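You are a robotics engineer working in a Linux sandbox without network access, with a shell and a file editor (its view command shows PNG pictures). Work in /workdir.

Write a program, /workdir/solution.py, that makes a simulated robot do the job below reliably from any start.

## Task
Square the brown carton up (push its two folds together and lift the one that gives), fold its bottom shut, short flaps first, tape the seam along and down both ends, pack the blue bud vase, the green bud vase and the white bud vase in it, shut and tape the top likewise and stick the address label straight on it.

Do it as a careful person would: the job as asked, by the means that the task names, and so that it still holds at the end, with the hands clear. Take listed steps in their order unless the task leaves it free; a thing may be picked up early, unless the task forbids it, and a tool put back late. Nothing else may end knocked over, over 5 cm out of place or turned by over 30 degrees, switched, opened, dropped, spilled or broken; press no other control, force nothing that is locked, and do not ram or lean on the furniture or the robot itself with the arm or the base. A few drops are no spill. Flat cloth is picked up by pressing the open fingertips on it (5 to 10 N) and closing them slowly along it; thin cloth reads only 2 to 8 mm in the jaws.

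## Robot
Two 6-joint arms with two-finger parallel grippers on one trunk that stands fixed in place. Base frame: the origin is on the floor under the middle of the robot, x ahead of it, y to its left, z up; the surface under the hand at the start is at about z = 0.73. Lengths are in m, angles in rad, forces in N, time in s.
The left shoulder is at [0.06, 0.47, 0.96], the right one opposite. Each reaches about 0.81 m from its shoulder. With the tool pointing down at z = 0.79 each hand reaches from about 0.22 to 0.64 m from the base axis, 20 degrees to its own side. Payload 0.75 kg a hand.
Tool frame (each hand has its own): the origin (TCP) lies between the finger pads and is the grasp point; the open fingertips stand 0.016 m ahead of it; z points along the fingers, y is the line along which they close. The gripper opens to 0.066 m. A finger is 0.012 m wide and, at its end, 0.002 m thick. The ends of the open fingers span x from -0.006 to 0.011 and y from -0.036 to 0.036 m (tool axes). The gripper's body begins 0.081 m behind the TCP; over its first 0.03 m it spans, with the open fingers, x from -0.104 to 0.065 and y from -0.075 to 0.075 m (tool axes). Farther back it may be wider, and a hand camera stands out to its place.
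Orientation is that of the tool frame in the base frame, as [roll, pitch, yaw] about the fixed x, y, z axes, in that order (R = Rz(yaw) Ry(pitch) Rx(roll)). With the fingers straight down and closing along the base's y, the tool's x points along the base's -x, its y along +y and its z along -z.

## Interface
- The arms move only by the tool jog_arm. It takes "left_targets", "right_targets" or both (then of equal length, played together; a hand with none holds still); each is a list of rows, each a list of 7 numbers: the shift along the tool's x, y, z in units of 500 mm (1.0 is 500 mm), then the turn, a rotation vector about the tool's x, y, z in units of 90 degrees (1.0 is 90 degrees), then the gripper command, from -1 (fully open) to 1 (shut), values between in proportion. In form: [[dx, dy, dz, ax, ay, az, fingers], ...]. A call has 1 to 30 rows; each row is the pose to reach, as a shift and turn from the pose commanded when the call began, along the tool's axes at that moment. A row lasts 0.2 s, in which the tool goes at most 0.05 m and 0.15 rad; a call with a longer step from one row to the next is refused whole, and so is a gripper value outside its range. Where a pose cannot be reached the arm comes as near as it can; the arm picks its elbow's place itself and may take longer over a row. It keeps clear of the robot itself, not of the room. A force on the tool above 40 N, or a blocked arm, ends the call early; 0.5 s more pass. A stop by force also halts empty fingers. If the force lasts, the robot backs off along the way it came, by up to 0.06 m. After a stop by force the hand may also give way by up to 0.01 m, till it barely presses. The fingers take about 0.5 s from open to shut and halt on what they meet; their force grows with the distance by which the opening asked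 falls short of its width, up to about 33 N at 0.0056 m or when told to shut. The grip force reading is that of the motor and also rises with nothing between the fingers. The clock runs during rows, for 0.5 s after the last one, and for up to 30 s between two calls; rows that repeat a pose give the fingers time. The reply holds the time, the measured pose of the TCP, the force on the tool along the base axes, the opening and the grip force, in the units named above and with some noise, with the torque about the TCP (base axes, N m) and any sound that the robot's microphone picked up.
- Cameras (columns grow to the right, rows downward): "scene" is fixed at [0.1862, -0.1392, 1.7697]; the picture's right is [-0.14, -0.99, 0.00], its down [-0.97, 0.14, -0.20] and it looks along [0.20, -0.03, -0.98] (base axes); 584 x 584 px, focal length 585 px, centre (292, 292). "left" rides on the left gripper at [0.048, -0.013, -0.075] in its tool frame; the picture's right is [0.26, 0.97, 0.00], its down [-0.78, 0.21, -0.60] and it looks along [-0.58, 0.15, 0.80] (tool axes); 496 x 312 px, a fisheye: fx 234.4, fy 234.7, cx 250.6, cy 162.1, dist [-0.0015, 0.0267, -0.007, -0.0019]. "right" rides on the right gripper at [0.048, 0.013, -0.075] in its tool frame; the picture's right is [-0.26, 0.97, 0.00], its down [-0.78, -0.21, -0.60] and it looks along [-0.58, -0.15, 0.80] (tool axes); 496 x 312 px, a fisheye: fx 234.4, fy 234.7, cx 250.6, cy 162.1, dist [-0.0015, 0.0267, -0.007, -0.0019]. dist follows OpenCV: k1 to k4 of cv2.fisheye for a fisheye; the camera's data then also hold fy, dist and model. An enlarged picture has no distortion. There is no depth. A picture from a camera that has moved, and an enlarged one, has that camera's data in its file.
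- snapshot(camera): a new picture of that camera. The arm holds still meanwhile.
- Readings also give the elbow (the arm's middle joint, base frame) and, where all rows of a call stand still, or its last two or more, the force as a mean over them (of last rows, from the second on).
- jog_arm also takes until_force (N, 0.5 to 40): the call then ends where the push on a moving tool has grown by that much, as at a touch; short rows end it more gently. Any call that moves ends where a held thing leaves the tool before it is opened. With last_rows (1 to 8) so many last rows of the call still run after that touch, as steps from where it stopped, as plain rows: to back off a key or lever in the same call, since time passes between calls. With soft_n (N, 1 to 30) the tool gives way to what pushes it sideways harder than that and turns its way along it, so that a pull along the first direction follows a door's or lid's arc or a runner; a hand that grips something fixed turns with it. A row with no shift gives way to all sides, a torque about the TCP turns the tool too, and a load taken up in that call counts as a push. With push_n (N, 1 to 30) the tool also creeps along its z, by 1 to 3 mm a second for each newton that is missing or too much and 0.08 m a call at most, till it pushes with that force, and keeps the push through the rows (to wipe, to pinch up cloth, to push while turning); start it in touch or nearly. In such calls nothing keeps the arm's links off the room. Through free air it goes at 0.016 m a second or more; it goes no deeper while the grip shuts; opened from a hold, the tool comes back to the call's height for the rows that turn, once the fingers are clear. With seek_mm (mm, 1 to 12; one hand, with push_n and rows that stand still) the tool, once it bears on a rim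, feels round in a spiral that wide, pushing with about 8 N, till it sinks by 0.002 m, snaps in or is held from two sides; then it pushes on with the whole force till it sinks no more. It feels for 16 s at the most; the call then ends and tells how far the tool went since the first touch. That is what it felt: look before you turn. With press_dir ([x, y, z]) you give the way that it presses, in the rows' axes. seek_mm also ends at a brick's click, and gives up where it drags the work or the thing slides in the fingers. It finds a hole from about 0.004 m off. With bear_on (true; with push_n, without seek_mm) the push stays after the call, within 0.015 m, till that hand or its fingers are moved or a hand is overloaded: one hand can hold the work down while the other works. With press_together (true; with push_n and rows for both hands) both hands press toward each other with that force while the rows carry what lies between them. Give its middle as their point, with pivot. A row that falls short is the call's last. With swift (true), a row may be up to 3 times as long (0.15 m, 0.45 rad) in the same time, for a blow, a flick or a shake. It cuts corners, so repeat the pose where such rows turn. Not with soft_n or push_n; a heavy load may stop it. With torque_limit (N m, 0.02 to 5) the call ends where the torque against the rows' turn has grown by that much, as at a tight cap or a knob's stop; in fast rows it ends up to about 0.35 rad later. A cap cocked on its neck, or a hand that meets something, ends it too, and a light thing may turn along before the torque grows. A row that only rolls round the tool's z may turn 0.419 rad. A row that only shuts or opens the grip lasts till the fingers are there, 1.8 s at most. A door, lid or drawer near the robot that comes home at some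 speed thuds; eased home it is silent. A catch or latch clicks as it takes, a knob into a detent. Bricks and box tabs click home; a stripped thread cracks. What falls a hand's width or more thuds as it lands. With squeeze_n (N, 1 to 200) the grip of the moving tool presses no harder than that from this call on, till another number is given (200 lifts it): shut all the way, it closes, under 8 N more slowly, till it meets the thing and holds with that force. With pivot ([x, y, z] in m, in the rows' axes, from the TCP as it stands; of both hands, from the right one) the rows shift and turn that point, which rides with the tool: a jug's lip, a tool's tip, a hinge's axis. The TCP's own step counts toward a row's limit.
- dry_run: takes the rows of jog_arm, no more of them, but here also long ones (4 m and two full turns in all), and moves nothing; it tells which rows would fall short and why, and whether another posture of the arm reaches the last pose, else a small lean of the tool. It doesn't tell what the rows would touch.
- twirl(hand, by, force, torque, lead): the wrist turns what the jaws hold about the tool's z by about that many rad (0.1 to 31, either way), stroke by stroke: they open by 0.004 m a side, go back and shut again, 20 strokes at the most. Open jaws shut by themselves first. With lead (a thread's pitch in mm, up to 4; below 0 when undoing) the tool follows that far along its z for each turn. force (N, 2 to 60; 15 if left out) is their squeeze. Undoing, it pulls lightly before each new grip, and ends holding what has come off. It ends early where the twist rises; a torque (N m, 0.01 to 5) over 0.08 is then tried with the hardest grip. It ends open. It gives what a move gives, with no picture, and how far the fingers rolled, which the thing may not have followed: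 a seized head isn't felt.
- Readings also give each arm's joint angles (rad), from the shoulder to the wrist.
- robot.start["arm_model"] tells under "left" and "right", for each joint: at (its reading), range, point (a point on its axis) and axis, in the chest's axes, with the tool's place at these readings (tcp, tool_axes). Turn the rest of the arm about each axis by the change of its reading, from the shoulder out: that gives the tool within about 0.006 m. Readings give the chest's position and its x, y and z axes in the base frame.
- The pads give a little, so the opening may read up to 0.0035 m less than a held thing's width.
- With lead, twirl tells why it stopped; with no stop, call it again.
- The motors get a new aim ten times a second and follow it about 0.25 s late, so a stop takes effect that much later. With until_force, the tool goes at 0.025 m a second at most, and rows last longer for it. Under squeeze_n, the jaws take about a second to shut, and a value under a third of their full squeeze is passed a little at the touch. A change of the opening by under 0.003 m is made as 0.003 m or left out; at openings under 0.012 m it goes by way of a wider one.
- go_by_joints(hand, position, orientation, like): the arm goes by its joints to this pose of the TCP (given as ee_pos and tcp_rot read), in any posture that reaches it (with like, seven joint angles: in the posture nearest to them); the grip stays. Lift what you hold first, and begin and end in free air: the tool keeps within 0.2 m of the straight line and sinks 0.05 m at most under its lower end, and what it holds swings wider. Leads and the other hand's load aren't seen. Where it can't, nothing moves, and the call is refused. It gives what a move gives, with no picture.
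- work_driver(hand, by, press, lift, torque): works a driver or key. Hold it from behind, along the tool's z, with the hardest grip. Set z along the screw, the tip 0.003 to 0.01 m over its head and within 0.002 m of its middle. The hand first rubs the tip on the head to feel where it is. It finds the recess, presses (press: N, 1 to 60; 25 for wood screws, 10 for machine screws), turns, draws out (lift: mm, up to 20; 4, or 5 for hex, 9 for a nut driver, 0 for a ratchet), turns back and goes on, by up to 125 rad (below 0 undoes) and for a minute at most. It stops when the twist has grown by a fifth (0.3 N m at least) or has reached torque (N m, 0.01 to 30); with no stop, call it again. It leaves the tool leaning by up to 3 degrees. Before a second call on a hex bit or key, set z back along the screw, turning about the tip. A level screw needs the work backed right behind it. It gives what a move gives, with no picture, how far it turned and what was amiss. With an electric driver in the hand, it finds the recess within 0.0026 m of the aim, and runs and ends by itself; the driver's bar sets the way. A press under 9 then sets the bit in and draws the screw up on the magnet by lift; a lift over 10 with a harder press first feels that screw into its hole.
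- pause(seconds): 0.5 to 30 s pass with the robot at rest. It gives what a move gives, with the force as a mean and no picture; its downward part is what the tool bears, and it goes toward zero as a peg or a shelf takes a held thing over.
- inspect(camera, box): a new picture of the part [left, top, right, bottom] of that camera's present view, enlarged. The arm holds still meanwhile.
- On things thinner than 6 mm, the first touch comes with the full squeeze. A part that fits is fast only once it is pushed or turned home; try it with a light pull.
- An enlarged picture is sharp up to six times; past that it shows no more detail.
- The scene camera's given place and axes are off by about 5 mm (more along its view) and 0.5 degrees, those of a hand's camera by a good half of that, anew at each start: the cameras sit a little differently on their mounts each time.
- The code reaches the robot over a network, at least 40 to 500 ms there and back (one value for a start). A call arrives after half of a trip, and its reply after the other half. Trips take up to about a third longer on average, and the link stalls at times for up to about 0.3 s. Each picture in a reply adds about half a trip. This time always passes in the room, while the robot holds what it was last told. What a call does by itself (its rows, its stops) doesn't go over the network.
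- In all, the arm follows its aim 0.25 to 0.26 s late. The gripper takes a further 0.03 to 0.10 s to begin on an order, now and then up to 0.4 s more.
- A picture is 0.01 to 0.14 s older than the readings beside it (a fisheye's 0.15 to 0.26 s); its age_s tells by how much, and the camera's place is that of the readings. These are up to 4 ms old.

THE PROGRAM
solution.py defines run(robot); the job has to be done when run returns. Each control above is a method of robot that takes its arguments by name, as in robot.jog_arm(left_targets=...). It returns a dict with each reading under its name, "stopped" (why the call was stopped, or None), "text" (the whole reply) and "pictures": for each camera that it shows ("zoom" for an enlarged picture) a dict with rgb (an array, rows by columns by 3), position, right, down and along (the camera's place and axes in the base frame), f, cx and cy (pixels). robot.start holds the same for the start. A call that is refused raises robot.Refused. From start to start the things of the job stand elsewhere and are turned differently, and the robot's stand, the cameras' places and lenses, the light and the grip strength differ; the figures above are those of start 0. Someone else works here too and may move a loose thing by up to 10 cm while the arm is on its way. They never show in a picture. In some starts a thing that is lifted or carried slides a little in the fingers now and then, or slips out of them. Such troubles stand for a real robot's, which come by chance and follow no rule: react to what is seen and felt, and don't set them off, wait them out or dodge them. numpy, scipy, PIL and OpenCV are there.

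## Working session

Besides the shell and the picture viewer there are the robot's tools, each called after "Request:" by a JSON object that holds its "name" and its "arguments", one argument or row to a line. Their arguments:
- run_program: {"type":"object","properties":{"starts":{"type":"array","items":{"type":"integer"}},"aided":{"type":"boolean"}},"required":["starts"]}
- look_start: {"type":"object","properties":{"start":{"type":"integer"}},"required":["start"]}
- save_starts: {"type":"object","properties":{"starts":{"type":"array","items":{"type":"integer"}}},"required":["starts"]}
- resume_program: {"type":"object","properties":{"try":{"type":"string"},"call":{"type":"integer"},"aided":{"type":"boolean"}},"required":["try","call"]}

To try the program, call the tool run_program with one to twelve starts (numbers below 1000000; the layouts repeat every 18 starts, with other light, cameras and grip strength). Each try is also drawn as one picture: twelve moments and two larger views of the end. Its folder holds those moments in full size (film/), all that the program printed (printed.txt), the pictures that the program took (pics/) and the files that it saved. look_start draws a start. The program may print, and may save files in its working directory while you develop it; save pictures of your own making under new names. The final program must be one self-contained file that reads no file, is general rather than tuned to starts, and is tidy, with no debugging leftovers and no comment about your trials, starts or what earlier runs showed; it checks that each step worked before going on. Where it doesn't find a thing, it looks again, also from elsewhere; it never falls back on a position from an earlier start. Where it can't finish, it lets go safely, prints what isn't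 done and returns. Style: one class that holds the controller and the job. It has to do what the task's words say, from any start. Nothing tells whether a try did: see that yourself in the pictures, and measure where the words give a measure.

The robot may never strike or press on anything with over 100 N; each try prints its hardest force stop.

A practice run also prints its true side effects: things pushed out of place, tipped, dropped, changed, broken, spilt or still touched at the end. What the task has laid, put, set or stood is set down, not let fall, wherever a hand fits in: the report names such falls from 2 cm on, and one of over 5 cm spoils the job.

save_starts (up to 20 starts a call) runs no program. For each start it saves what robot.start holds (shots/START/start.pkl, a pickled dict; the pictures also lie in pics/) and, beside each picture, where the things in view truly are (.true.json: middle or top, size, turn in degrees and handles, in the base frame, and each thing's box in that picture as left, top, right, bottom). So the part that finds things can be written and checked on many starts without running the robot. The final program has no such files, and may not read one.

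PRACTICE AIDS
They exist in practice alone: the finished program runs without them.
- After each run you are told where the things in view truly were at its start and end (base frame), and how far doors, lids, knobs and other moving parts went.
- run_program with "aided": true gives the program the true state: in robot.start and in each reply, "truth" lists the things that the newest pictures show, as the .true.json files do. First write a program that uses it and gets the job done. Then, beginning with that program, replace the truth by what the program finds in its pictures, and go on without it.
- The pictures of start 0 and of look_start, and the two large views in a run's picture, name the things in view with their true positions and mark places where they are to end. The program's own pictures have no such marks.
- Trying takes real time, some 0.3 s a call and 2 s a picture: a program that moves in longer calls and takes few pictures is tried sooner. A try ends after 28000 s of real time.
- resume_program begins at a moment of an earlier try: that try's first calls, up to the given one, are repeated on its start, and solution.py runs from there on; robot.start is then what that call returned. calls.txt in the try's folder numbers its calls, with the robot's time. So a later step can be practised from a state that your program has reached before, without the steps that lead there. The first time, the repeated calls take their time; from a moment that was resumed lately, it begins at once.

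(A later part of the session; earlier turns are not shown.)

```bash
cd /workdir/src && cat 3_vision.py 4_calibration.py 5_moves.py
```

```text
# ---------------------------------------------------------------- pictures

def project(view, points):
    d = points - view['position']
    x, y, z = d @ view['right'], d @ view['down'], d @ view['along']
    if view.get('model') == 'fisheye':
        r = np.hypot(x, y) + 1e-12
        angle = np.arctan2(r, z)
        scale = angle * np.polyval([*view['dist'][::-1], 1], np.minimum(angle, 1.3) ** 2) / r
    else:
        scale = 1 / np.maximum(z, 1e-3)
    return np.stack([view['cx'] + view['f'] * x * scale, view['cy'] + view.get('fy', view['f']) * y * scale], axis=-1)


def moved(view, T):
    """The view with its camera carried along by the motion T."""
    axes = {name: T[:3, :3] @ view[name] for name in ('right', 'down', 'along')}
    return dict(view, position=apply(T, view['position']), **axes)


def sample(image, pixels):
    """Values of a one-channel image at these pixels; NaN outside it."""
    flat = np.asarray(pixels, np.float32).reshape(-1, 2) - 0.5
    padded = np.resize(flat, (len(flat) // 1000 + 1, 1000, 2))
    values = cv2.remap(image, padded, None, cv2.INTER_LINEAR, borderMode=cv2.BORDER_CONSTANT, borderValue=np.nan)
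    return values.ravel()[:len(flat)].reshape(np.shape(pixels)[:-1])


def table_colour(view):
    """The colour that the bare table has in a camera, scaled to a mean of one; None where it shows too little of it."""
    pixels = project(view, grid(np.linspace(0.3, 0.6, 30), np.linspace(-0.7, 0.15, 70), [TABLE]))
    colours = np.stack([sample(view['rgb'][..., k].astype(np.float32), pixels) for k in range(3)], axis=1) + 4
    colours = colours[np.isfinite(colours[:, 0]) & (colours.max(axis=1) < 255) & (colours.min(axis=1) > 60)]
    if len(colours) < 100:
        return None
    colours = colours[colours[:, 2] > 0.85 * np.percentile(colours[:, 2], 95)]
    return np.median(colours / colours.mean(axis=1, keepdims=True), axis=0)


def tint_maps(rgb, white):
    """For each colour of the job, how much of it each pixel has, from 0 to 1; NaN on the dark grey robot."""
    image = (cv2.GaussianBlur(rgb.astype(np.float32), (0, 0), 0.7) + 4) / white.astype(np.float32)
    r, g, b = np.log(image).transpose(2, 0, 1)
    light = image.mean(axis=2) / np.percentile(image.mean(axis=2), 92)
    grey = (light < 0.45) & (r - b < 0.13) & (np.abs(g - r) < 0.25) & (b - g < 0.35)
    robot = cv2.dilate(cv2.morphologyEx(grey.astype(np.uint8), cv2.MORPH_OPEN, np.ones((3, 3))), np.ones((5, 5))) > 0
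    maps = {'brown': (r - b) / 0.34, 'wood': (r - b) / 0.17, 'red': (r - g - 0.45) / 0.45, 'tape': (r - b - 0.5) / 0.35,
            'blue': (b - r - 0.15) / 0.5, 'green': (g - r - 0.08) / 0.25}
    maps = {name: np.where(robot & (name in ('brown', 'wood')), np.nan, np.clip(value, 0, 1)).astype(np.float32)
            for name, value in maps.items()}
    maps['wood'] -= np.clip((r - b - 0.24) / 0.08, 0, 1)
    plain = np.clip(1 - (np.abs(r - b + 0.1) - 0.12) / 0.22, 0, 1) * np.clip((0.25 - g + r) / 0.15, 0, 1)
    maps['white'] = (plain * np.clip((light - 0.25) / 0.2, 0, 1)).astype(np.float32)
    maps['navy'] = (np.clip((b - r - 0.1) / 0.12, 0, 1) * np.clip((0.6 - light) / 0.2, 0, 1)).astype(np.float32)
    maps['paper'] = (plain * np.clip((light - 0.15) / 0.7, 0, 1)).astype(np.float32)
    return maps


def rim(view, solid):
    """Indices of a convex solid's corners along its outline in a view."""
    rays = solid - view['position']
    axis = unit(rays.mean(axis=0))
    across = unit(np.cross(axis, view['down']))
    plane = rays @ np.array([across, np.cross(axis, across)]).T / np.maximum(rays @ axis, 1e-3)[:, None]
    return cv2.convexHull((1000 * plane).astype(np.float32), returnPoints=False).ravel()


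def outline(view, solids, spacing):
    """Spots on the joint outline of solids: weights on their corners, pixels and outward normals."""
    corners, first = np.vstack(solids), 0
    cover = np.zeros((2 * view['rgb'].shape[0], 2 * view['rgb'].shape[1]), np.uint8)
    weights, pixels, normals = [], [], []
    for solid in solids:
        ring = rim(view, solid) + first
        ends, first = np.roll(ring, -1), first + len(solid)
        lengths = norm(corners[ends] - corners[ring])
        counts = np.ceil(lengths / spacing).astype(int)
        edge = np.repeat(np.arange(len(ring)), counts)
        part = np.concatenate([(np.arange(n) + 0.5) / n for n in counts])
        spots = np.zeros((len(edge), len(corners)))
        spots[np.arange(len(edge)), ring[edge]], spots[np.arange(len(edge)), ends[edge]] = 1 - part, part
        at = project(view, spots @ corners)
        tangent = unit(project(view, spots @ corners + 0.01 * (corners[ends] - corners[ring])[edge]) - at)
        normal = tangent[:, ::-1] * [1, -1]
        normal *= np.sign(np.sum((at - at.mean(axis=0)) * normal))
        hull = cv2.convexHull(np.clip(2 * np.vstack([at, project(view, corners[ring])]), -4e3, 4e3).astype(np.int32))
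        cv2.fillConvexPoly(cover, hull, 1)
        long = lengths[edge] > min(0.005, lengths.max() / 2)
        weights, pixels, normals = weights + [spots[long]], pixels + [at[long]], normals + [normal[long]]
    weights, pixels, normals = np.vstack(weights), np.vstack(pixels), np.vstack(normals)
    cover = cover.astype(np.float32)
    bare = (sample(cover, 2 * (pixels + 1.5 * normals)) < 0.5) & (sample(cover, 2 * (pixels + 4 * normals)) < 0.5)
    return weights[bare], pixels[bare], normals[bare]


def find_edges(view, tint, solids, reach, spacing=0.008):
    """Where the tint really ends, within reach (m) of each outline spot; also the share of spots in view that found it."""
    weights, pixels, normals = outline(view, solids, spacing)
    span = np.clip(reach * view['f'] / norm(np.vstack(solids).mean(axis=0) - view['position']), 2, 40)
    steps = np.arange(-span, span + 0.1, 0.25)
    line = pixels[:, None] + steps[None, :, None] * normals[:, None]
    image, side = view['maps'][tint], 1.5 * normals[:, None]
    drop = sample(image, line - side) - sample(image, line + side)
    seen = np.isfinite(drop[:, len(steps) // 2])
    drop = np.nan_to_num(drop)
    best = (drop * (1 - 0.4 * np.abs(steps) / span)).argmax(axis=1)
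    near = drop * (np.abs(steps - steps[best][:, None]) <= 2)
    peak = np.maximum(near - 0.6 * near.max(axis=1, keepdims=True), 0) + 1e-9
    found = pixels + (peak @ steps / peak.sum(axis=1))[:, None] * normals
    good = seen & (near.max(axis=1) > 0.3)
    return {'weights': weights[good], 'pixels': found[good], 'normals': normals[good], 'seen': int(seen.sum())}


def edge_errors(view, corners, edges):
    """How far (mm) the outline lies from the edges found."""
    points = edges['weights'] @ corners
    pixels = np.sum((project(view, points) - edges['pixels']) * edges['normals'], axis=1)
    return pixels * norm(points - view['position']) * 1000 / view['f']


def refine(views, tint, shape, guess, spread, reaches=(0.012, 0.006, 0.003)):
    """Fits a shape's numbers to its outline in the views. Gives them, the share of the outline that fits and its spots."""
    guess, spread = np.asarray(guess, float), np.asarray(spread, float)
    p = guess
    for reach in reaches:
        edges = [find_edges(view, tint, shape(p), reach) for view in views]

        def errors(numbers):
            corners = np.vstack(shape(numbers))
            return np.concatenate([edge_errors(view, corners, found) for view, found in zip(views, edges)]
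                                  + [3 * (numbers - guess) / spread])

        fit = least_squares(errors, p, x_scale=spread, loss='cauchy', f_scale=250 * reach, max_nfev=10)
        p = fit.x
    hits = int(np.sum(np.abs(fit.fun[:-len(p)]) < 2))
    return p, hits / max(1, sum(found['seen'] for found in edges)), hits


def seek(views, tint, shape, guess, reach, turns, cell=0.004):
    """Tries a shape at every place within reach of a guess (x, y, yaw, ...) and every turn; gives the best and its score."""
    guess = np.asarray(guess, float)
    corners = np.vstack(shape(guess))
    height, band = corners[:, 2].mean(), max(3, round(0.02 / cell)) | 1
    half = int((1.5 * norm(corners[:, :2] - guess[:2]).max() + 0.03) / cell)
    slack = int(reach / cell)
    axis = np.arange(-half - slack, half + slack + 1) * cell
    plane = np.stack(np.broadcast_arrays(guess[0] + axis, guess[1] + axis[:, None], height), axis=-1)
    images = [np.nan_to_num(2 * sample(view['maps'][tint], project(view, plane)) - 1) for view in views]
    best = (-np.inf, guess)
    for turn in turns:
        p = guess + turn * (np.arange(len(guess)) == 2)
        score, solids = 0, shape(p)
        for view, image in zip(views, images):
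            inside = np.zeros((2 * half + 1, 2 * half + 1), np.uint8)
            for solid in solids:
                rays = solid - view['position']
                hit = view['position'] + rays * ((height - view['position'][2]) / np.minimum(rays[:, 2:], -0.02))
                cv2.fillConvexPoly(inside, cv2.convexHull(np.round((hit[:, :2] - guess[:2]) / cell + half).astype(np.int32)), 1)
            kernel = np.ones((band, band))
            core, around = inside.astype(np.float32), (cv2.dilate(inside, kernel) - inside).astype(np.float32)
            core -= 0.7 * cv2.erode(inside, kernel)
            score = score + cv2.matchTemplate(image, core / core.sum() - around / max(around.sum(), 1), cv2.TM_CCORR) / 2
        _, top, _, spot = cv2.minMaxLoc(score / len(views))
        if top > best[0]:
            p[:2] += (np.array(spot) - slack) * cell
            best = (top, p)
    return best[1], best[0]


def seek_vase(views, colour, centre, reach, height, cell=0.003):
    """Tries a vase at every place within reach: glaze must show above and the brown sleeve round it. Gives foot and score."""
    axis = np.arange(-reach, reach + cell / 2, cell)
    feet = grid(centre[0] + axis, centre[1] + axis, [0])
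    feet[:, 2] = height(feet)
    glaze = np.vstack([RING[::4] * 0.017 + 0.036 * Z, RING[2::4] * 0.01 + 0.044 * Z])
    scores = []
    for view in views:
        facing = RING[RING @ unit((view['position'] - centre) * [1, 1, 0]) > -0.2]
        sleeve = np.vstack([facing * 0.026 + 0.022 * Z, facing[::2] * 0.0265 + 0.012 * Z])
        inner, outer, brown = (sample(view['maps'][tint], project(view, feet[:, None] + spots)).mean(axis=1)
                               for tint, spots in ((colour, glaze), (colour, sleeve), ('brown', sleeve)))
        scores.append((inner - outer) * (0.3 + 0.7 * brown))
    scores = np.nansum(scores, axis=0) / np.maximum(np.isfinite(scores).sum(axis=0), min(2, len(views)))
    return feet[scores.argmax()], scores.max()


# ---------------------------------------------------------------- calibration

# What may be off: the scene camera's pose; for each arm its six joint readings and its camera's mount.
ERRORS = {'scene': slice(0, 6), 'left': slice(6, 18), 'right': slice(18, 30)}
ARM_SPREAD = [1.0 * DEG] * 3 + [2.0 * DEG] * 3 + [0.002] * 3 + [0.25 * DEG] * 3
ERROR_SPREAD = np.array([0.004, 0.004, 0.01] + [0.4 * DEG] * 3 + 2 * ARM_SPREAD)
MOUNT = {side: np.array([0.048, 0.013 * SIGN[side], -0.075]) for side in SIDES}


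def corrected(view, errors):
    """A view as it was given, with its camera put where it really was."""
    camera, own = view['camera'], errors[ERRORS[view['camera']]]
    if camera == 'scene':
        at = pose(view['position'])
        return moved(view, at @ twist(own) @ inverse(at))
    true, read = (forward(camera, q) @ pose(MOUNT[camera]) for q in (view['q'] + own[:6], view['q']))
    return moved(view, true @ twist(own[6:]) @ inverse(read))


def trace_flat(view, place):
    """The outline of the flat carton in a view whose camera may be several degrees off; None if it doesn't fit."""
    spot, _ = seek([view], 'brown', flat_shape, place, 0.06, np.arange(-9, 10, 3) * DEG, 0.005)
    frame = lying(*spot, FLAT_SKEW)

    def shape(p):
        return placed(frame @ twist(p), FLAT_CARTON)

    p, share, hits = refine([view], 'brown', shape, np.zeros(6), [0.03] * 3 + [0.1] * 3, (0.016, 0.01, 0.005, 0.003))
    return find_edges(view, 'brown', shape(p), 0.003) if share > 0.5 and hits > 25 else None


def calibrate(sightings, places, errors):
    """Fits the errors and the flat carton's places to sightings (view, number of the place, edges)."""
    def misfit(numbers):
        corners = [np.vstack(flat_shape(place)) for place in numbers[30:].reshape(-1, 3)]
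        outlines = [edge_errors(corrected(view, numbers), corners[k], edges) for view, k, edges in sightings]
        damped = [np.arctan(e) * np.sqrt(25 / max(len(e), 25)) / 0.6 + 0.1 * e for e in outlines]
        return np.concatenate(damped + [numbers[:30] / ERROR_SPREAD])

    scale = np.concatenate([ERROR_SPREAD, np.tile([0.01, 0.01, 0.03], len(places))])
    numbers = np.concatenate([errors, np.ravel(places)])
    numbers = least_squares(misfit, numbers, x_scale=scale, max_nfev=25).x
    return numbers[:30], list(numbers[30:].reshape(-1, 3))


# ---------------------------------------------------------------- the room, and hand poses for the steps

TABLE_BLOCK = (pose([0.6, 0, TABLE - 0.1]), np.array([0.45, 1.5, 0.1]))
FIXTURES = [(pose([-0.03, 0, 0.7]), np.array([0.202, 0.62, 0.1])),
            (pose([0.06, 0.47, 0.87]), np.array([0.06, 0.06, 0.1])),
            (pose([0.06, -0.47, 0.87]), np.array([0.06, 0.06, 0.1])),
            (pose([0.736, 0, 0.837], spin(1, 29 * DEG)), np.array([0.05, 1.5, 0.15]))]
PARK = {side: postures(side, pose(SHOULDER[side] + 0.25 * toward(SIGN[side] * 1.1) + 0.04 * Z,
                                  tool(SIGN[side] * 1.1, 90)))[0] for side in SIDES}


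def viewpoints(side, target, distance, pitches):
    """Easy postures in which a hand's camera has a point in the free upper part of its picture, from farther if need be."""
    found = []
    for stretch, drop in ((1, 0), (1.15, 7), (1.3, 15), (1.45, 22)):
        sight = MOUNT[side] + stretch * distance * unit([-0.36, -0.09 * SIGN[side], 0.93])
        for turn, pitch, roll in itertools.product(range(-60, 61, 20), pitches, range(-135, 181, 45)):
            R = tool(bearing(target - SHOULDER[side]) + turn * DEG, pitch - drop, roll)
            found += [q for q in postures(side, pose(target - R @ sight, R))[:1] if ease(q) > 0.15 and abs(q[3]) < 1.7]
        if len(found) > 30:
            break
    return np.array(found).reshape(-1, 6)


def spare(points, blocks):
    return min(block_distance(block, points).min() for block in blocks)


def leeway(side, poses, opening, blocks):
    """How much an arm has to spare along poses, among the blocks and in its joints (a radian counts as 0.1 m)."""
    qs = easiest(side, poses)
    if qs is None:
        return -1.0
    return min(0.1 * ease(qs), room(side, qs, blocks, hand_points(side, opening)).min())


def best_of(candidates, margins):
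    """The candidate whose least margin is the greatest, and that margin."""
    best = (None, -np.inf)
    for candidate in candidates:
        least = np.inf
        for margin in margins(candidate):
            least = min(least, margin)
            if least <= best[1]:
                break
        else:
            best = (candidate, least)
    return best


# Squaring. The floor frame lies on the table under the lower long wall; x runs from the left fold to the right one.

def floor_frame(place):
    skew = place[3] if len(place) > 3 else FLAT_SKEW
    return level(*(place[:2] - HALF_W * np.cos(skew) * toward(place[2])[:2]), TABLE, place[2])


def backstop(roll, u, height):
    """The shut left hand behind the left fold."""
    return tip_at([u, 0, height], tool(0, 56, roll), 0.002)


def backstop_leeway(G, roll, blocks):
    return leeway('left', [G @ backstop(roll, *spot) for spot in ((-0.115, 0.03), (-0.115, 0), (-0.1, 0), (-0.12, 0.1))], 0, blocks)


def lifter(u, height, v=0.0):
    """The open right hand with its lower fingertip at the right fold."""
    return tip_at([u, v, height], tool(np.pi, 72, 90), 0.002, -WIDE / 2)


def raising(degrees, slack=0.0):
    """The right hand on the arc that the right fold takes as the carton opens."""
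    radius = 2 * HALF_W + slack - np.interp(degrees, [8, 20, 45, 70, 90, 110, 130], [23, 14, 9, 7, 6, 5, 2]) / 1000
    return lifter(0.0985 + radius * np.cos(degrees * DEG), CARD + radius * np.sin(degrees * DEG), -0.003 * np.cos(degrees * DEG))


def dragging(place, height):
    """The open right hand upright on the flat carton."""
    return level(*place[:2], TABLE, place[2]) @ tip_at([0.025, 0, height], tool(np.pi / 2, 90))


def pinching(hinge, heading, pitch):
    """The right hand on a long flap that points toward it."""
    R = tool(heading, pitch, -90)
    return pose(hinge - R[:, 2] * (0.022 + TIP), R)


FLAT_POINTS = grid(np.linspace(-0.165, 0.165, 12), np.linspace(-0.114, 0.114, 9), [0.006])
LEANING_POINTS = grid(np.linspace(0, 0.13, 8), np.linspace(-0.114, 0.114, 11), [0]) @ spin(1, 136 * DEG) + [-0.103, 0, 0]


def squaring_margins(place, site, blocks):
    """Yields the margins (m) that dragging the flat carton from its place to a site and squaring it there would have."""
    G = floor_frame(site)
    yield 0.03 - 0.01 * norm(site[:2] - place[:2]) - 0.002 * abs(site[2] - place[2])
    flat = apply(level(*site[:2], TABLE, site[2]), FLAT_POINTS)
    yield min(flat[:, 0].min() - 0.2, apply(G, [[-0.115, 0, 0], [0.25, 0, 0]])[:, 0].min() - 0.28)
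    yield spare(np.vstack([flat, apply(G, LEANING_POINTS)]), blocks)
    yield max(backstop_leeway(G, roll, blocks) for roll in (-90, 90))
    yield leeway('right', [G @ lifter(0.255, 0)] + [G @ raising(a) for a in range(20, 141, 20)], WIDE, blocks)
    hinge, heading = apply(G, [0, -LONG_H, 0.135]), site[2] + np.pi / 2
    yield leeway('right', [pinching(hinge - toward(heading) * back, heading, 30) for back in (0.05, 0)], WIDE, blocks)
    way = [spare(apply(level(*p[:2], TABLE, p[2]), FLAT_POINTS), blocks) for p in np.linspace(place, site, 6)]
    yield min(way) if min(way) < way[0] - 0.002 else np.inf


def best_site(ranges, favourite, margins):
    """The site (x, y, yaw) with the best margins, on a grid and then on a finer one round its best."""
    sites = grid(*ranges)
    site, _ = best_of(sites[np.argsort(norm((sites - favourite) * [1, 1, 0.1]))], margins)
    return best_of(site + grid(*[np.array([0, -1, 1, -2, 2]) * (values[1] - values[0]) / 3 for values in ranges]), margins)


def plan_squaring(place, blocks):
    ranges = np.arange(0.34, 0.48, 0.018), np.arange(-0.36, -0.15, 0.018), np.arange(-105, -49, 9) * DEG
    return best_site(ranges, [0.39, -0.28, -1.35], lambda site: squaring_margins(place, site, blocks))
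```

```bash
cd /workdir/src && cat 6_control.py 7_find.py
```

```text
# ---------------------------------------------------------------- controller and job

class Trouble(Exception):
    """A step did not go as planned."""


# What an arm was last told: the joint readings aimed at, the way each joint last ran, the push and the pose sent for it.
Order = namedtuple('Order', 'aim sense push sent')
COLOURS = ('blue', 'green', 'white')
BOARD_SLIDE = 0.042
NO_PUSH, NO_LOAD = np.zeros(3), (0.0, np.zeros(3))


class Packer:
    def __init__(self, robot):
        self.robot = robot
        self.q, self.opening, self.heard = {}, {}, []
        self.read(robot.start)
        self.errors = np.zeros(len(ERROR_SPREAD))
        self.order = {side: Order(q, np.zeros(6), NO_PUSH, forward(side, q)) for side, q in self.q.items()}
        self.leads = {side: np.array([-JOINT_FRICTION, JOINT_FRICTION]) for side in SIDES}
        self.grip = {side: WIDE for side in SIDES}
        self.load = {side: NO_LOAD for side in SIDES}
        self.carried = {side: np.zeros((0, 3)) for side in SIDES}
        self.whites = {camera: [] for camera in ERRORS}
        self.scene = None
        self.blocks = {'unknown': [(pose([0.42, -0.2, TABLE]), np.array([0.2, 0.6, 0.1]))]}
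        self.sightings, self.places, self.vases = [], [], {}
        self.flat = self.tube = self.box = self.board = self.label = self.gun = None

    # ------------------------------------------------------------ moving

    def read(self, reply):
        for side in SIDES:
            self.q[side] = np.delete(np.array(reply[side + '_joint angles'], float), 2)
            self.opening[side] = reply[side + '_opening']
        self.heard += re.findall(r'heard:.*', reply['text'])
        return reply

    def offsets(self, side):
        return self.errors[ERRORS[side]][:6]

    def at(self, side):
        return forward(side, self.q[side] + self.offsets(side))

    def goal(self, side):
        return forward(side, self.order[side].aim + self.offsets(side))

    def next_order(self, side, last, aim, push):
        """The order that brings the soft joints to an aim, against their friction, the weights and a push."""
        sense = np.clip(last.sense + (aim - last.aim) / 0.002, -1, 1)
        lead = (self.leads[side][0] * (1 - sense) + self.leads[side][1] * (1 + sense)) / 2
        return Order(aim, sense, push, forward(side, aim + lead + give(side, aim, push, self.load[side])))

    def learn(self, side, run):
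        """Corrects the leads of the joints that have just run through free air."""
        miss = np.clip(self.order[side].aim - self.q[side], -0.01, 0.01)
        self.leads[side] += miss * np.array([run < -0.005, run > 0.005])

    def send_by_joints(self, side, order):
        reply = self.read(self.robot.go_by_joints(
            hand=side, position=order.sent[:3, 3].tolist(), like=np.insert(order.aim, 2, 0).tolist(),
            orientation=Rotation.from_matrix(order.sent[:3, :3]).as_euler('xyz').tolist()))
        self.order[side] = order
        return reply

    def play(self, orders, **options):
        """Plays equally long lists of orders as rows. After a stop both arms take up their orders again, once."""
        done, stops, count = 0, 0, len(next(iter(orders.values())))
        while done < count:
            rows = {}
            for side in orders:
                steps = [inverse(self.order[side].sent) @ order.sent for order in orders[side][done:done + 30]]
                rows[side + '_targets'] = [[*(D[:3, 3] / 0.5).tolist(), *(rotation_vector(D[:3, :3]) / (90 * DEG)).tolist(),
                                            1 - 2 * self.grip[side] / WIDE] for D in steps]
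            reply = self.read(self.robot.jog_arm(**rows, **options))
            row = re.search(r'in row (\d+)', reply['text'])
            played = max(int(row.group(1)) - 3 if row else 0, 0) if reply['stopped'] else 30
            done = min(done + played, count)
            if played:
                self.order.update({side: orders[side][done - 1] for side in orders})
            if reply['stopped']:
                stops += 1
                for side in SIDES:
                    self.send_by_joints(side, self.order[side])
                if stops > 1:
                    raise Trouble('an arm was stopped: ' + str(reply['stopped']))

    def glide(self, step=0.03, grips=(), free=False, **paths):
        """Moves the hands in step along straight lines through poses, each alone or paired with a force to push with."""
        paths = {side: path if isinstance(path, list) else [path] for side, path in paths.items()}
        poses, pushes = {side: [self.goal(side)] for side in paths}, {side: [self.order[side].push] for side in paths}
        for k in range(max(map(len, paths.values()))):
            ends = {side: path[min(k, len(path) - 1)] for side, path in paths.items()}
            ends = {side: end if isinstance(end, tuple) else (end, NO_PUSH) for side, end in ends.items()}
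            count = 1 + int(max(max(*np.divide(apart(poses[side][-1], T), (step, 0.1)), norm(push - pushes[side][-1]) / 5)
                                for side, (T, push) in ends.items()))
            for side, (T, push) in ends.items():
                poses[side] += between(poses[side][-1], T, count)
                pushes[side] += list(np.linspace(pushes[side][-1], push, count + 1)[1:])
        orders = {}
        for side in paths:
            qs = follow(side, self.order[side].aim + self.offsets(side), poses[side][1:])
            if qs is None or np.any(qs - self.offsets(side) < JOINT_LOW) or np.any(qs - self.offsets(side) > JOINT_HIGH):
                raise Trouble(f'the {side} arm cannot reach a pose')
            orders[side] = [self.order[side]]
            for q, push in zip(qs, pushes[side][1:]):
                orders[side].append(self.next_order(side, orders[side][-1], q - self.offsets(side), push))
        self.grip.update(grips)
        self.play(self.in_short_rows(orders))
        for side in paths if free else ():
            self.learn(side, orders[side][-1].aim - orders[side][max(-4, -len(orders[side]))].aim)

    @staticmethod
    def in_short_rows(orders):
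        """The orders after the first, with more between them wherever a row would be too long."""
        rows = {side: [] for side in orders}
        for k in range(1, len(next(iter(orders.values())))):
            count = 1 + int(max(np.divide(apart(way[k - 1].sent, way[k].sent), (0.048, 0.145)).max() for way in orders.values()))
            for side, way in orders.items():
                rows[side] += [way[k]._replace(sent=T) for T in between(way[k - 1].sent, way[k].sent, count)]
        return rows

    def settle(self, step=0.03, grips=(), **paths):
        """Glides through free air and learns from where the joints come to rest."""
        self.glide(step, grips, True, **paths)

    def fingers(self, side, opening, squeeze=200):
        self.grip[side] = opening
        self.play({side: [self.order[side]] * 2}, squeeze_n=squeeze)

    def wait(self, seconds):
        self.read(self.robot.pause(seconds=seconds))

    def obstacles(self, without=()):
        return [block for name, blocks in self.blocks.items() if name not in without for block in blocks] + FIXTURES

    def clearances(self, side, qs):
        """Distance of an arm from each obstacle and from the other arm (rows), for postures (columns)."""
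        points = np.vstack([hand_points(side, self.grip[side]), self.carried[side]])
        both = [qs if each == side else self.order[each].aim[None] + self.offsets(each) for each in SIDES]
        return np.vstack([room(side, qs, self.obstacles() + [TABLE_BLOCK], points), arm_gap(*both) + 0.01])

    def route(self, side, start, end):
        """Postures to pass on the way to the end, so that the arm comes no nearer to anything than it must."""
        needed = np.minimum(self.clearances(side, np.array([start, end])).min(axis=1), 0.025)

        def slack(stations):
            qs = np.vstack([np.linspace(a, b, 3 + int(np.abs(b - a).max() / 0.06)) for a, b in zip([start] + stations, stations)])
            return (self.clearances(side, qs).min(axis=1) - needed).min()

        def raised(q, angle):
            return [np.maximum(q - angle * np.eye(6)[1], JOINT_LOW + 0.1)] if angle else []

        lifts = sorted(itertools.product((0, 0.15, 0.35, 0.6), repeat=2), key=sum)
        best = (-np.inf, None)
        for middle, (first, last) in itertools.product(([], [PARK[side]]), lifts):
            stations = raised(start, first) + middle + raised(end, last) + [end]
            best = max(best, (slack(stations), stations), key=lambda pair: pair[0])
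            if best[0] > -0.002:
                break
        if best[0] < -0.015:
            raise Trouble(f'the {side} arm finds no free way')
        return best[1]

    def swing(self, side, q, halvings=3):
        """Goes straight by the joints to a posture, in shorter stretches where the robot refuses a long one."""
        last = self.order[side]
        try:
            reply = self.send_by_joints(side, self.next_order(side, last, q - self.offsets(side), NO_PUSH))
        except self.robot.Refused:
            if not halvings:
                raise Trouble(f'the {side} arm cannot change its posture')
            for stop in ((last.aim + self.offsets(side) + q) / 2, q):
                self.swing(side, stop, halvings - 1)
            return
        if reply['stopped']:
            for each in SIDES:
                self.send_by_joints(each, last if each == side else self.order[each])
            raise Trouble(f'the {side} arm was stopped on its way')
        self.learn(side, self.order[side].aim - last.aim)

    def travel(self, side, q, opening=None):
        if opening is not None and opening != self.grip[side]:
            self.fingers(side, opening)
        for station in self.route(side, self.order[side].aim + self.offsets(side), q):
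            self.swing(side, station)

    def reach(self, side, poses, opening=None):
        """Travels to the first of some poses, in the posture that suits all of them."""
        qs = easiest(side, [each[0] if isinstance(each, tuple) else each for each in poses])
        if qs is None or ease(qs) < -0.12:
            raise Trouble(f'the {side} arm cannot reach the work')
        self.travel(side, qs[0], opening)

    def park(self, *sides):
        for side in sides or SIDES:
            self.travel(side, PARK[side] + self.offsets(side))

    # ------------------------------------------------------------ looking

    def developed(self, picture, camera):
        """A picture as a view, with its camera as it was given."""
        view = dict(picture, camera=camera, q=self.q.get(camera))
        view.update({name: np.array(picture[name], float) for name in ('position', 'right', 'down', 'along')})
        whites = self.whites[camera]
        white = table_colour(view) if len(whites) < (1 if camera == 'scene' else 5) else None
        whites += [] if white is None else [white]
        view['maps'] = tint_maps(view['rgb'], np.median(whites, axis=0) if whites else np.ones(3))
        return view

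    def snapshot(self, camera):
        if camera != 'scene':
            self.wait(0.5)
        return self.developed(self.robot.snapshot(camera=camera)['pictures'][camera], camera)

    def zoom(self, centre, half):
        """The scene camera's enlarged view of so much round a point."""
        size = np.array(self.scene['rgb'].shape[1::-1])
        span = min(half * self.scene['f'] / norm(centre - self.scene['position']), size.min() / 2)
        middle = np.clip(project(self.scene, np.asarray(centre)), span, size - span)
        box = [int(v) for v in (*(middle - span), *(middle + span))]
        return self.developed(self.robot.inspect(camera='scene', box=box)['pictures']['zoom'], 'scene')

    def true(self, *views):
        return [corrected(view, self.errors) for view in views]

    def tour(self, side, target, distance, count, pitches=(40, 55, 70, 85)):
        """Yields a hand's views of a point, from the nearest good posture on through postures far from each other."""
        qs = viewpoints(side, np.asarray(target), distance, pitches)
        if len(qs):
            qs = qs[self.clearances(side, qs).min(axis=0) > 0.035]
        weights = np.array([2, 2, 2, 1, 1.5, 0.6])
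        gaps = norm((qs - self.q[side]) * weights) if len(qs) else []
        for k in range(min(count, len(qs))):
            q = qs[np.argmax(gaps) if k else np.argmin(gaps)]
            gaps = np.minimum(gaps if k else np.inf, norm((qs - q) * weights))
            self.travel(side, q, WIDE)
            yield self.snapshot(side)

    # ------------------------------------------------------------ finding things

    def find_flat(self, guess=(0.42, -0.22, -np.pi / 2), reach=0.28):
        """Place of the flat carton, and the scene view that shows it."""
        self.scene = self.snapshot('scene')
        place, score = seek(self.true(self.scene), 'brown', flat_shape, guess, reach, np.arange(-90, 90, 4) * DEG, 0.006)
        view = self.zoom([*place[:2], TABLE], 0.24)
        place, share, _ = refine(self.true(view), 'brown', flat_shape, place, [0.02, 0.02, 0.1])
        if score < 0.2 or share < 0.4:
            raise Trouble('the flat carton was not found')
        return place, view

    def measure_flat(self, count):
        """Finds the flat carton and calibrates the arms and cameras on it. Gives its place."""
        self.park()
        place, view = self.find_flat()
        for _ in range(3):
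            views, first = [view], place
            for side in SIDES:
                views += self.tour(side, [*place[:2], TABLE], 0.34, count)
                self.park(side)
            place, view = self.find_flat(first, 0.14)
            if norm(place[:2] - first[:2]) < 0.003 and abs(place[2] - first[2]) < DEG:
                break
        else:
            raise Trouble('the flat carton does not keep still')
        traced = [(view, len(self.places), trace_flat(*self.true(view), place)) for view in views]
        self.sightings += [sighting for sighting in traced if sighting[2] is not None]
        if min(sum(view['camera'] == side for view, _, _ in self.sightings) for side in SIDES) < 3:
            raise Trouble('the hands did not see enough of the flat carton')
        self.errors, self.places = calibrate(self.sightings, self.places + [place], self.errors)
        return self.places[-1]

    def search(self, what, side, centre, distance, fit):
        """Looks at a region with the scene camera and with a hand from one place after another, till the fit succeeds."""
        views = [self.zoom(centre, 0.25)]
        for view in self.tour(side, centre, distance, 4, (60, 72, 85)):
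            views.append(view)
            found = fit(self.true(*views))
            if found is not None:
                return found
        raise Trouble(what + ' was not found')

    def ground(self, points):
        """Height of what a vase would stand on at these points."""
        over_board = block_distance(board_blocks(self.board)[0], points * [1, 1, 0] + BOARD_TOP * Z) < 0.001
        return np.where(over_board, BOARD_TOP, TABLE)

    def fit_vase(self, views, colour, centre, reach):
        foot, score = seek_vase(views, colour, centre, reach, self.ground)
        foot, share, _ = refine(views, colour, vase_shape, foot, [0.01, 0.01, 0.0003], (0.006, 0.003))
        return foot if score > 0.45 and share > 0.25 else None

    def note_vase(self, colour, foot):
        self.vases[colour], self.blocks[colour] = foot, vase_blocks(foot)

    def find_vases(self, colours):
        """Finds the board and the vases that are still to be packed."""
        def fit(views):
            board, score = seek(views, 'wood', board_shape, [0.38, 0.08, 0], 0.22, np.arange(0, 180, 5) * DEG)
            self.board, share, _ = refine(views, 'wood', board_shape, board, [0.02, 0.02, 0.1])
            feet = [self.fit_vase(views, colour, np.array([*board[:2], BOARD_TOP]), 0.2) for colour in colours]
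            return feet if score > 0.2 and share > 0.4 and all(foot is not None for foot in feet) else None

        for colour, foot in zip(colours, self.search('a vase', 'left', [0.38, 0.08, BOARD_TOP], 0.32, fit)):
            self.note_vase(colour, foot)
        self.blocks['board'] = board_blocks(self.board)

    def find_label(self):
        def fit(views):
            feeder, _ = seek(views, 'navy', feeder_shape, [0.55, 0.05, 0], 0.25, np.arange(-45, 45, 6) * DEG, 0.005)
            label, score = seek(views, 'paper', label_shape, feeder * [1, 1, 0], 0.045, np.arange(-60, 61, 4) * DEG, 0.003)
            label, share, _ = refine(views, 'paper', label_shape, label, [0.02, 0.02, 0.1], (0.006, 0.003))
            return label if score > 0.18 and share > 0.4 else None

        guess = (0.53, 0.06) if self.label is None else self.label[:2]
        self.label = self.search('the label', 'left', [*guess, LABEL_Z], 0.28, fit)
        self.blocks['feeder'] = feeder_blocks(self.label)

    def find_gun(self):
        def fit(views):
            gun, score = seek(views, 'red', gun_shape, [0.56, -0.62, 0], 0.22, np.arange(-60, 61, 4) * DEG)
            gun, share, hits = refine(views, 'red', gun_shape, gun, [0.02, 0.02, 0.1])
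            return gun if score > 0.2 and share > 0.55 and hits > 40 else None

        self.gun = self.search('the tape gun', 'right', [0.42, -0.58, GUN_Z], 0.36, fit)
        self.blocks['gun'] = gun_blocks(self.gun)

    def note_carton(self, solids, place):
        self.blocks['carton'] = carton_blocks(solids, level(*place[:2], TABLE, place[2]))

    def find_tube(self, guess):
        """Place and skew of the opened carton as it lies, from the scene camera and the right hand."""
        views = [self.zoom([*guess[:2], 0.8], 0.24), *self.tour('right', [*guess[:2], 0.79], 0.36, 2, (35, 50))]
        fits = []
        for skew in np.array([90, 65, 40, 15, 2]) * DEG:
            start = [*(guess[:2] + HALF_W * np.cos(skew) * toward(guess[2])[:2]), guess[2], skew]
            start, _ = seek(self.true(views[0]), 'brown', tube_shape, start, 0.06, np.arange(-20, 21, 4) * DEG, 0.005)
            fits.append(refine(self.true(*views), 'brown', tube_shape, start, [0.02, 0.02, 0.1, 0.3], (0.02, 0.012, 0.006, 0.003)))
            if fits[-1][1] > 0.7:
                break
        tube, share, _ = max(fits, key=lambda fit: fit[1])
        if share < 0.4:
            raise Trouble('the carton was not found after squaring')
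        self.note_carton(tube_shape(tube), tube)
        return tube
```

```bash
cd /workdir/src && cat 8_stages.py dev.py x/square.py t_util.py t6.py mk.sh
```

```text
    # ------------------------------------------------------------ squaring the carton

    def survey(self):
        self.flat = self.measure_flat(6)
        self.find_vases(COLOURS)
        self.find_label()
        self.park('left')
        self.find_gun()
        self.note_carton(flat_shape(self.flat), self.flat)
        self.blocks.pop('unknown', None)

    def make_room(self):
        """Where the vases crowd the carton, slides their board a little to the left."""
        sides = [(toward(self.board[2] + k * np.pi / 2), BOARD_HALF[k % 2]) for k in range(4)]
        way, half = max(sides, key=lambda side: side[0][1])
        stand = self.obstacles(('carton', 'board', *COLOURS))
        slid = [(shifted(T, way * BOARD_SLIDE), size) for name in ('board', *COLOURS) for T, size in self.blocks[name]]
        margin = plan_squaring(self.flat, self.obstacles(['carton']))[1]
        if margin > 0.018 or spare(board_shape(self.board)[0] + way * BOARD_SLIDE, stand) < 0.005:
            return
        if plan_squaring(self.flat, stand + slid)[1] < margin + 0.003:
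            return

        def pusher(travel, height):
            return tip_at([*self.board[:2], TABLE + height] + way * (travel - half), tool(bearing(way), 58), -0.001)

        self.reach('right', [pusher(-0.02, 0.08), pusher(BOARD_SLIDE, 0)], WIDE)
        self.settle(0.015, right=pusher(-0.015, 0.03))
        self.settle(0.01, right=pusher(-0.01, 0.009))
        self.glide(0.005, right=[pusher(0, 0.009), (pusher(BOARD_SLIDE, 0.009), 2 * way)])
        self.glide(0.01, right=[pusher(BOARD_SLIDE - 0.01, 0.012), pusher(0, 0.1)])
        self.park('right')
        self.find_vases(COLOURS)
        self.park('left')

    def flat_is_at(self, place):
        view = self.true(self.zoom([*place[:2], TABLE], 0.24))
        now, share, _ = refine(view, 'brown', flat_shape, place, [0.02, 0.02, 0.1], (0.02, 0.01, 0.004))
        return share > 0.5 and norm(now[:2] - place[:2]) < 0.005 and abs(now[2] - place[2]) < 2 * DEG

    def drag_flat(self):
        """Slides the flat carton to where both hands have room to square it."""
        for _ in range(4):
            blocks = self.obstacles(['carton'])
            site, margin = plan_squaring(self.flat, blocks)
            if min(squaring_margins(self.flat, self.flat, blocks)) > min(margin - 0.004, 0.02):
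                return
            self.reach('right', [dragging(self.flat, 0.07), dragging(site, 0)], WIDE)
            self.settle(0.015, right=dragging(self.flat, 0.035))
            if self.flat_is_at(self.flat):
                self.settle(0.01, right=dragging(self.flat, 0.02))
                self.glide(0.004, right=[dragging(self.flat, 0.0095), (dragging(self.flat, 0.0095), -6 * Z)])
                self.glide(0.008, right=[(dragging(p, 0.0095), -6 * Z) for p in np.linspace(self.flat, site, 12)])
                self.glide(0.01, right=[dragging(site, 0.0095), dragging(site, 0.06)])
            self.blocks['carton'] += carton_blocks(flat_shape(site), level(*site[:2], TABLE, site[2]))
            self.flat = self.measure_flat(3)
            self.note_carton(flat_shape(self.flat), self.flat)
        raise Trouble('the flat carton could not be brought within reach')

    def open_carton(self):
        """Pushes the two folds together, lifts the right one and bends the carton past square, since it springs back."""
        G, blocks = floor_frame(self.flat), self.obstacles(['carton'])
        roll = max((-90, 90), key=lambda each: backstop_leeway(G, each, blocks))
        left, right = G, G

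        def hands(stop, lift):
            return dict(left=left @ backstop(roll, *stop), right=right @ lifter(*lift))

        self.reach('left', [G @ backstop(roll, -0.112, 0.1), G @ backstop(roll, -0.1, 0)], 0)
        self.reach('right', [G @ lifter(0.242, 0.1), G @ lifter(0.242, 0)] + [G @ raising(a) for a in range(20, 141, 20)], WIDE)
        self.settle(0.015, **hands((-0.112, 0.04), (0.242, 0.04)))
        if not self.flat_is_at(self.flat):
            raise Trouble('the flat carton has been moved')
        self.settle(0.015, **hands((-0.112, 0.015), (0.242, 0.015)))
        self.glide(0.005, **hands((-0.112, -0.004), (0.242, -0.004)))
        left = level(*G[:2, 3], tip_of(self.at('left'), 0.002)[2], self.flat[2])
        right = level(*G[:2, 3], tip_of(self.at('right'), 0.002, -WIDE / 2)[2], self.flat[2])
        self.note('table', left[2, 3], right[2, 3])
        self.settle(0.01, **hands((-0.115, 0.03), (0.255, 0.03)))
        self.settle(0.005, **hands((-0.113, 0.015), (0.25, 0.02)))
        self.settle(0.004, **hands((-0.109, 0.0035), (0.24, 0.0105)))
        self.glide(0.004, **hands((-0.101, 0.0015), (0.226, 0.0085)))
        self.note('touch', apply(inverse(left), tip_of(self.at('left'), 0.002)), apply(inverse(right), tip_of(self.at('right'), 0.002, -WIDE / 2)))
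        self.glide(0.004, right=[right @ lifter(0.222, 0.0205), right @ lifter(0.205, 0.0215, -0.005)])
        self.note('push', apply(inverse(left), tip_of(self.at('left'), 0.002)), apply(inverse(right), tip_of(self.at('right'), 0.002, -WIDE / 2)))
        self.glide(0.01, right=[right @ raising(a) for a in np.linspace(15, 80, 10)])
        self.glide(0.02, left=[left @ backstop(roll, -0.12, 0.03), left @ backstop(roll, -0.14, 0.11), left @ backstop(roll, -0.25, 0.17)])
        self.glide(0.01, right=[right @ raising(a) for a in np.linspace(86, 140, 10)])
        self.wait(12)
        self.glide(0.01, right=[right @ raising(a) for a in np.linspace(134, 85, 8)] + [right @ raising(85, 0.05)])
        guess = np.array([*G[:2, 3], self.flat[2], np.pi / 2])
        self.note_carton(tube_shape(guess), guess)
        self.park('left')
        self.tube = self.find_tube(guess)

    def stand_carton(self, site):
        """Takes the lying carton by its upper bottom flap and stands it on its top flaps."""
        hinge = apply(lying(*self.tube), [HALF_W * np.cos(self.tube[3]), HALF_W * np.sin(self.tube[3]) + CARD / 2, LONG_H])
        heading, turned = self.tube[2] + np.pi / 2, site[2] - np.pi / 2
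        back, end = 0.05 * toward(heading), apply(standing(site, False), [0, -HALF_W - CARD / 2, LONG_H - 0.0005])
        way = [pinching([*hinge[:2], 0.965], heading, 70), pinching([*end[:2], 0.965], turned, 97), pinching(end, turned, 95)]
        self.reach('right', [pinching(hinge - back + 0.06 * Z, heading, 30), pinching(hinge, heading, 30)] + way, WIDE)
        self.settle(right=pinching(hinge - back - 0.008 * Z, heading, 30))
        self.glide(0.012, right=[pinching(hinge - 0.008 * Z, heading, 30), pinching(hinge, heading, 30)])
        self.fingers('right', 0)
        self.note('pinch', self.opening['right'])
        self.glide(0.02, right=way)
        self.fingers('right', 0.033)
        self.glide(right=pinching(end + 0.09 * Z, turned, 85))
        self.box = np.array([*site, np.pi / 2, 0, 0, 0, 0])
        self.note_carton(box_shape(self.box, False), site)

    def note(self, *what):
        print('  ', *what)



# ================================================================ development only
import pickle, time, traceback
np.set_printoptions(precision=3, suppress=True, linewidth=200)


def true_box(things):
    A, B = [], []
    side = {'left': (-0.10175, 0, 0.0445), 'right': (0.10175, 0, 0.0445), 'front': (0, 0.06675, 0.048), 'back': (0, -0.06675, 0.048)}
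    for t in things:
        w = t['name'].split()
        if w[:2] != ['brown', 'carton'] or w[-1] == 'inside': continue
        x, y, h = side['front' if len(w) == 2 else w[2]]
        if w[-1] == 'flap': A.append([x, y, h if w[3] == 'top' else -h]); B.append(t['pivot'])
        else: A.append([x, y, 0]); B.append(t['centre'])
    if len(A) < 3: return None
    A, B = np.array(A), np.array(B); R = Rotation.align_vectors(B - B.mean(0), A - A.mean(0))[0].as_matrix()
    return pose(B.mean(0) - R @ A.mean(0), R)


class Spy:
    """Passes calls on to the robot and keeps the last reply, the truth and the time."""
    def __init__(self, robot):
        self.inner, self.start, self.Refused = robot, robot.start, robot.Refused
        self.things, self.known, self.time, self.calls, self.last = [], {}, 0, 0, robot.start
    def __getattr__(self, name):
        def call(**k):
            try: r = getattr(self.inner, name)(**k)
            except self.Refused as e:
                print('   refused', name, str(e)[:120]); raise
            self.calls += 1; self.time = r.get('time', self.time)
            if 'left_ee_pos' in r: self.last = r
            if r.get('truth'):
                self.things = r['truth']
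                for t in r['truth']: self.known[t['name']] = t
            extra = [l[:150] for l in r['text'].split('\n') if l and not l.startswith(('left', 'right', 'time', 'chest', 'stops so far', 'heard: rip'))]
            if extra and name in ('jog_arm', 'go_by_joints'): print('   >>', self.calls, extra)
            return r
        return call


class Dev(Packer):
    def __init__(self, robot, state=None):
        self.shots = []; self.tag = ''
        super().__init__(Spy(robot))
        if state:
            d = pickle.load(open('/workdir/runs/' + state + '.pkl', 'rb')); self.robot.calls = d.pop('calls'); self.robot.known = d.pop('known')
            d['order'] = {s: Order(*o) for s, o in d['order'].items()}
            self.__dict__.update(d)
    def developed(self, picture, camera):
        v = super().developed(picture, camera)
        self.shots.append(dict({k: x for k, x in v.items() if k != 'maps'}, truth=self.robot.things, tag=self.tag, errors=self.errors.copy(), white=np.median(self.whites[camera], axis=0) if self.whites[camera] else np.ones(3), qs=dict(self.q)))
        return v
    def mark(self, name):
        self.wait(0.5)
        d = {k: v for k, v in self.__dict__.items() if k not in ('robot', 'shots', 'sightings')}
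        d['order'] = {s: tuple(o) for s, o in self.order.items()}; d['calls'] = self.robot.calls; d['known'] = self.robot.known
        d['sightings'] = [({k: x for k, x in v.items() if k not in ('maps', 'rgb')}, k, e) for v, k, e in self.sightings]
        pickle.dump(d, open(name + '.pkl', 'wb')); print('MARK', name, 'call', self.robot.calls, 't', self.robot.time)
    def save(self):
        pickle.dump(dict(shots=self.shots, errors=self.errors, known=self.robot.known), open('shots.pkl', 'wb'))
    def flaps(self):
        return ' '.join(''.join(w[0] for w in t['name'].split()[2:]) + '=%.0f' % t['now'] for t in sorted(self.robot.things, key=lambda t: t['name']) if 'now' in t)
    def rep(self, tag=''):
        r = self.robot.last
        print(' ', tag, *[f"{s[0]} {tip_of(self.at(s))} e{np.round((self.at(s) - self.goal(s))[:3, 3] * 1000).astype(int)} F{np.round(r[s + '_force']).astype(int)}" for s in SIDES])
    def see(self, tag='', at=(0.39, -0.2, 0.82), half=0.22):
        self.tag = tag; self.zoom(np.array(at), half); B = true_box(self.robot.things)
        print(f' [{self.robot.time:.0f}] {tag}:', self.flaps(), '' if B is None else f'box {B[:3, 3]} yaw {bearing(B[:3, 0]) / DEG:.1f} z {B[:3, 2].round(2)}')
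        return B


def run(robot):
    job = Dev(robot, globals().get('STATE'))
    t0 = time.time()
    try: experiment(job)
    except Exception: print(traceback.format_exc()[-900:])
    finally: job.save(); print('end', job.robot.time, 'calls', job.robot.calls, 'real %.0f' % (time.time() - t0))

def experiment(J):
    J.tag='survey'; J.survey(); K=J.robot.known
    print('label',J.label,K['address label']['centre'],'gun',J.gun,J.vases)
    J.make_room(); print('board',J.board,K['vase board']['centre'],K['vase board']['yaw'])
    J.drag_flat(); print('flat',J.flat,np.array(list(squaring_margins(J.flat,J.flat,J.obstacles(['carton']))))); J.mark('dragged')
    J.tag='tube'; J.open_carton(); print('tube',J.tube[:2],J.tube[2:]/DEG); J.see('tube',[*J.tube[:2],0.8]); J.mark('square')
    J.stand_carton(np.array([0.39,-0.21,150*DEG])); J.park(); J.see('stood'); J.mark('stood')
import sys,pickle,time,glob,json
sys.path.insert(0,'/workdir/dev')
from lay import things
sys.path.insert(0,'/workdir/src')
from lib import *
np.set_printoptions(precision=3,suppress=True,linewidth=200)
def prep(p,white=None):
    p=dict(p); 
    for k in('position','right','down','along'): p[k]=np.array(p[k])
    p['maps']=tint_maps(p['rgb'],table_colour(p) if white is None else white); return p
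def draw(view,solids_list,crop=None):
    im=np.ascontiguousarray(view['rgb'][:,:,::-1])
    for solids in solids_list:
        for u in outline(view,solids,0.008)[1]: cv2.circle(im,(int(u[0]),int(u[1])),1,(255,0,255),-1)
    return im
def tile(ims,cols,w,out='/workdir/view/a.png'):
    ims=[cv2.resize(i,(w,int(w*i.shape[0]/i.shape[1])),interpolation=cv2.INTER_AREA) for i in ims]; rows=[]
    for k in range(0,len(ims),cols):
        r=ims[k:k+cols]; h=max(i.shape[0] for i in r); row=np.zeros((h,w*cols,3),np.uint8)
        for j,i in enumerate(r): row[:i.shape[0],j*w:(j+1)*w]=i
        rows.append(row)
    cv2.imwrite(out,np.vstack(rows))
STARTS=list(range(18))+list(range(1001,1021))
def shots(run):
    D=pickle.load(open(f'/workdir/runs/{run}/shots.pkl','rb')); out=[]
    for v in D['shots']:
        v=dict(v); v['maps']=tint_maps(v['rgb'],v['white']); v['raw']=v; out.append(corrected(v,D['errors']))
    return out,D
from t_util import *
GUNS={8:(0.424,-0.506,9),3:(0.47,-0.57,-10),7:(0.433,-0.633,11)}
def world(s):
    T=things(s); c=T['brown carton']; place=np.r_[np.array(c['centre'][:2])+0.065*toward(c['yaw']*DEG)[:2],c['yaw']*DEG]
    b=T['vase board']; l=T['address label']; B={'board':board_blocks([*b['centre'][:2],b['yaw']*DEG]),'feeder':feeder_blocks([*l['centre'][:2],(l['yaw']+90)*DEG])}
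    for k,v in enumerate(T['vases']): B[k]=vase_blocks(np.r_[v['centre'][:2],BOARD_TOP])
    g=T.get('red tape gun'); g=(*g['centre'][:2],g['yaw']) if g else GUNS.get(s)
    if g: B['gun']=gun_blocks([*(np.array(g[:2])-(spin(2,g[2]*DEG)@[-0.1415,0.051,0])[:2]),g[2]*DEG])
    return place,B,T
if __name__=='__main__':
  for s in range(18):
    place,B,T=world(s); blocks=sum(B.values(),[])+FIXTURES; t0=time.time()
    site,m=plan_squaring(place,blocks); print(s,place[:2],round(place[2]/DEG),'->',site[:2],round(site[2]/DEG),np.array(list(squaring_margins(place,site,blocks))),'%.1fs'%(time.time()-t0))
#!/bin/bash
# mk.sh [dev file]: builds solution.py (final when no argument)
cd /workdir/src; cat [0-8]_*.py > lib.py
if [ -n "$1" ]; then cat lib.py dev.py "$1" > ../solution.py; else cat lib.py 9_main.py > ../solution.py; fi
python3 -m py_compile ../solution.py
```

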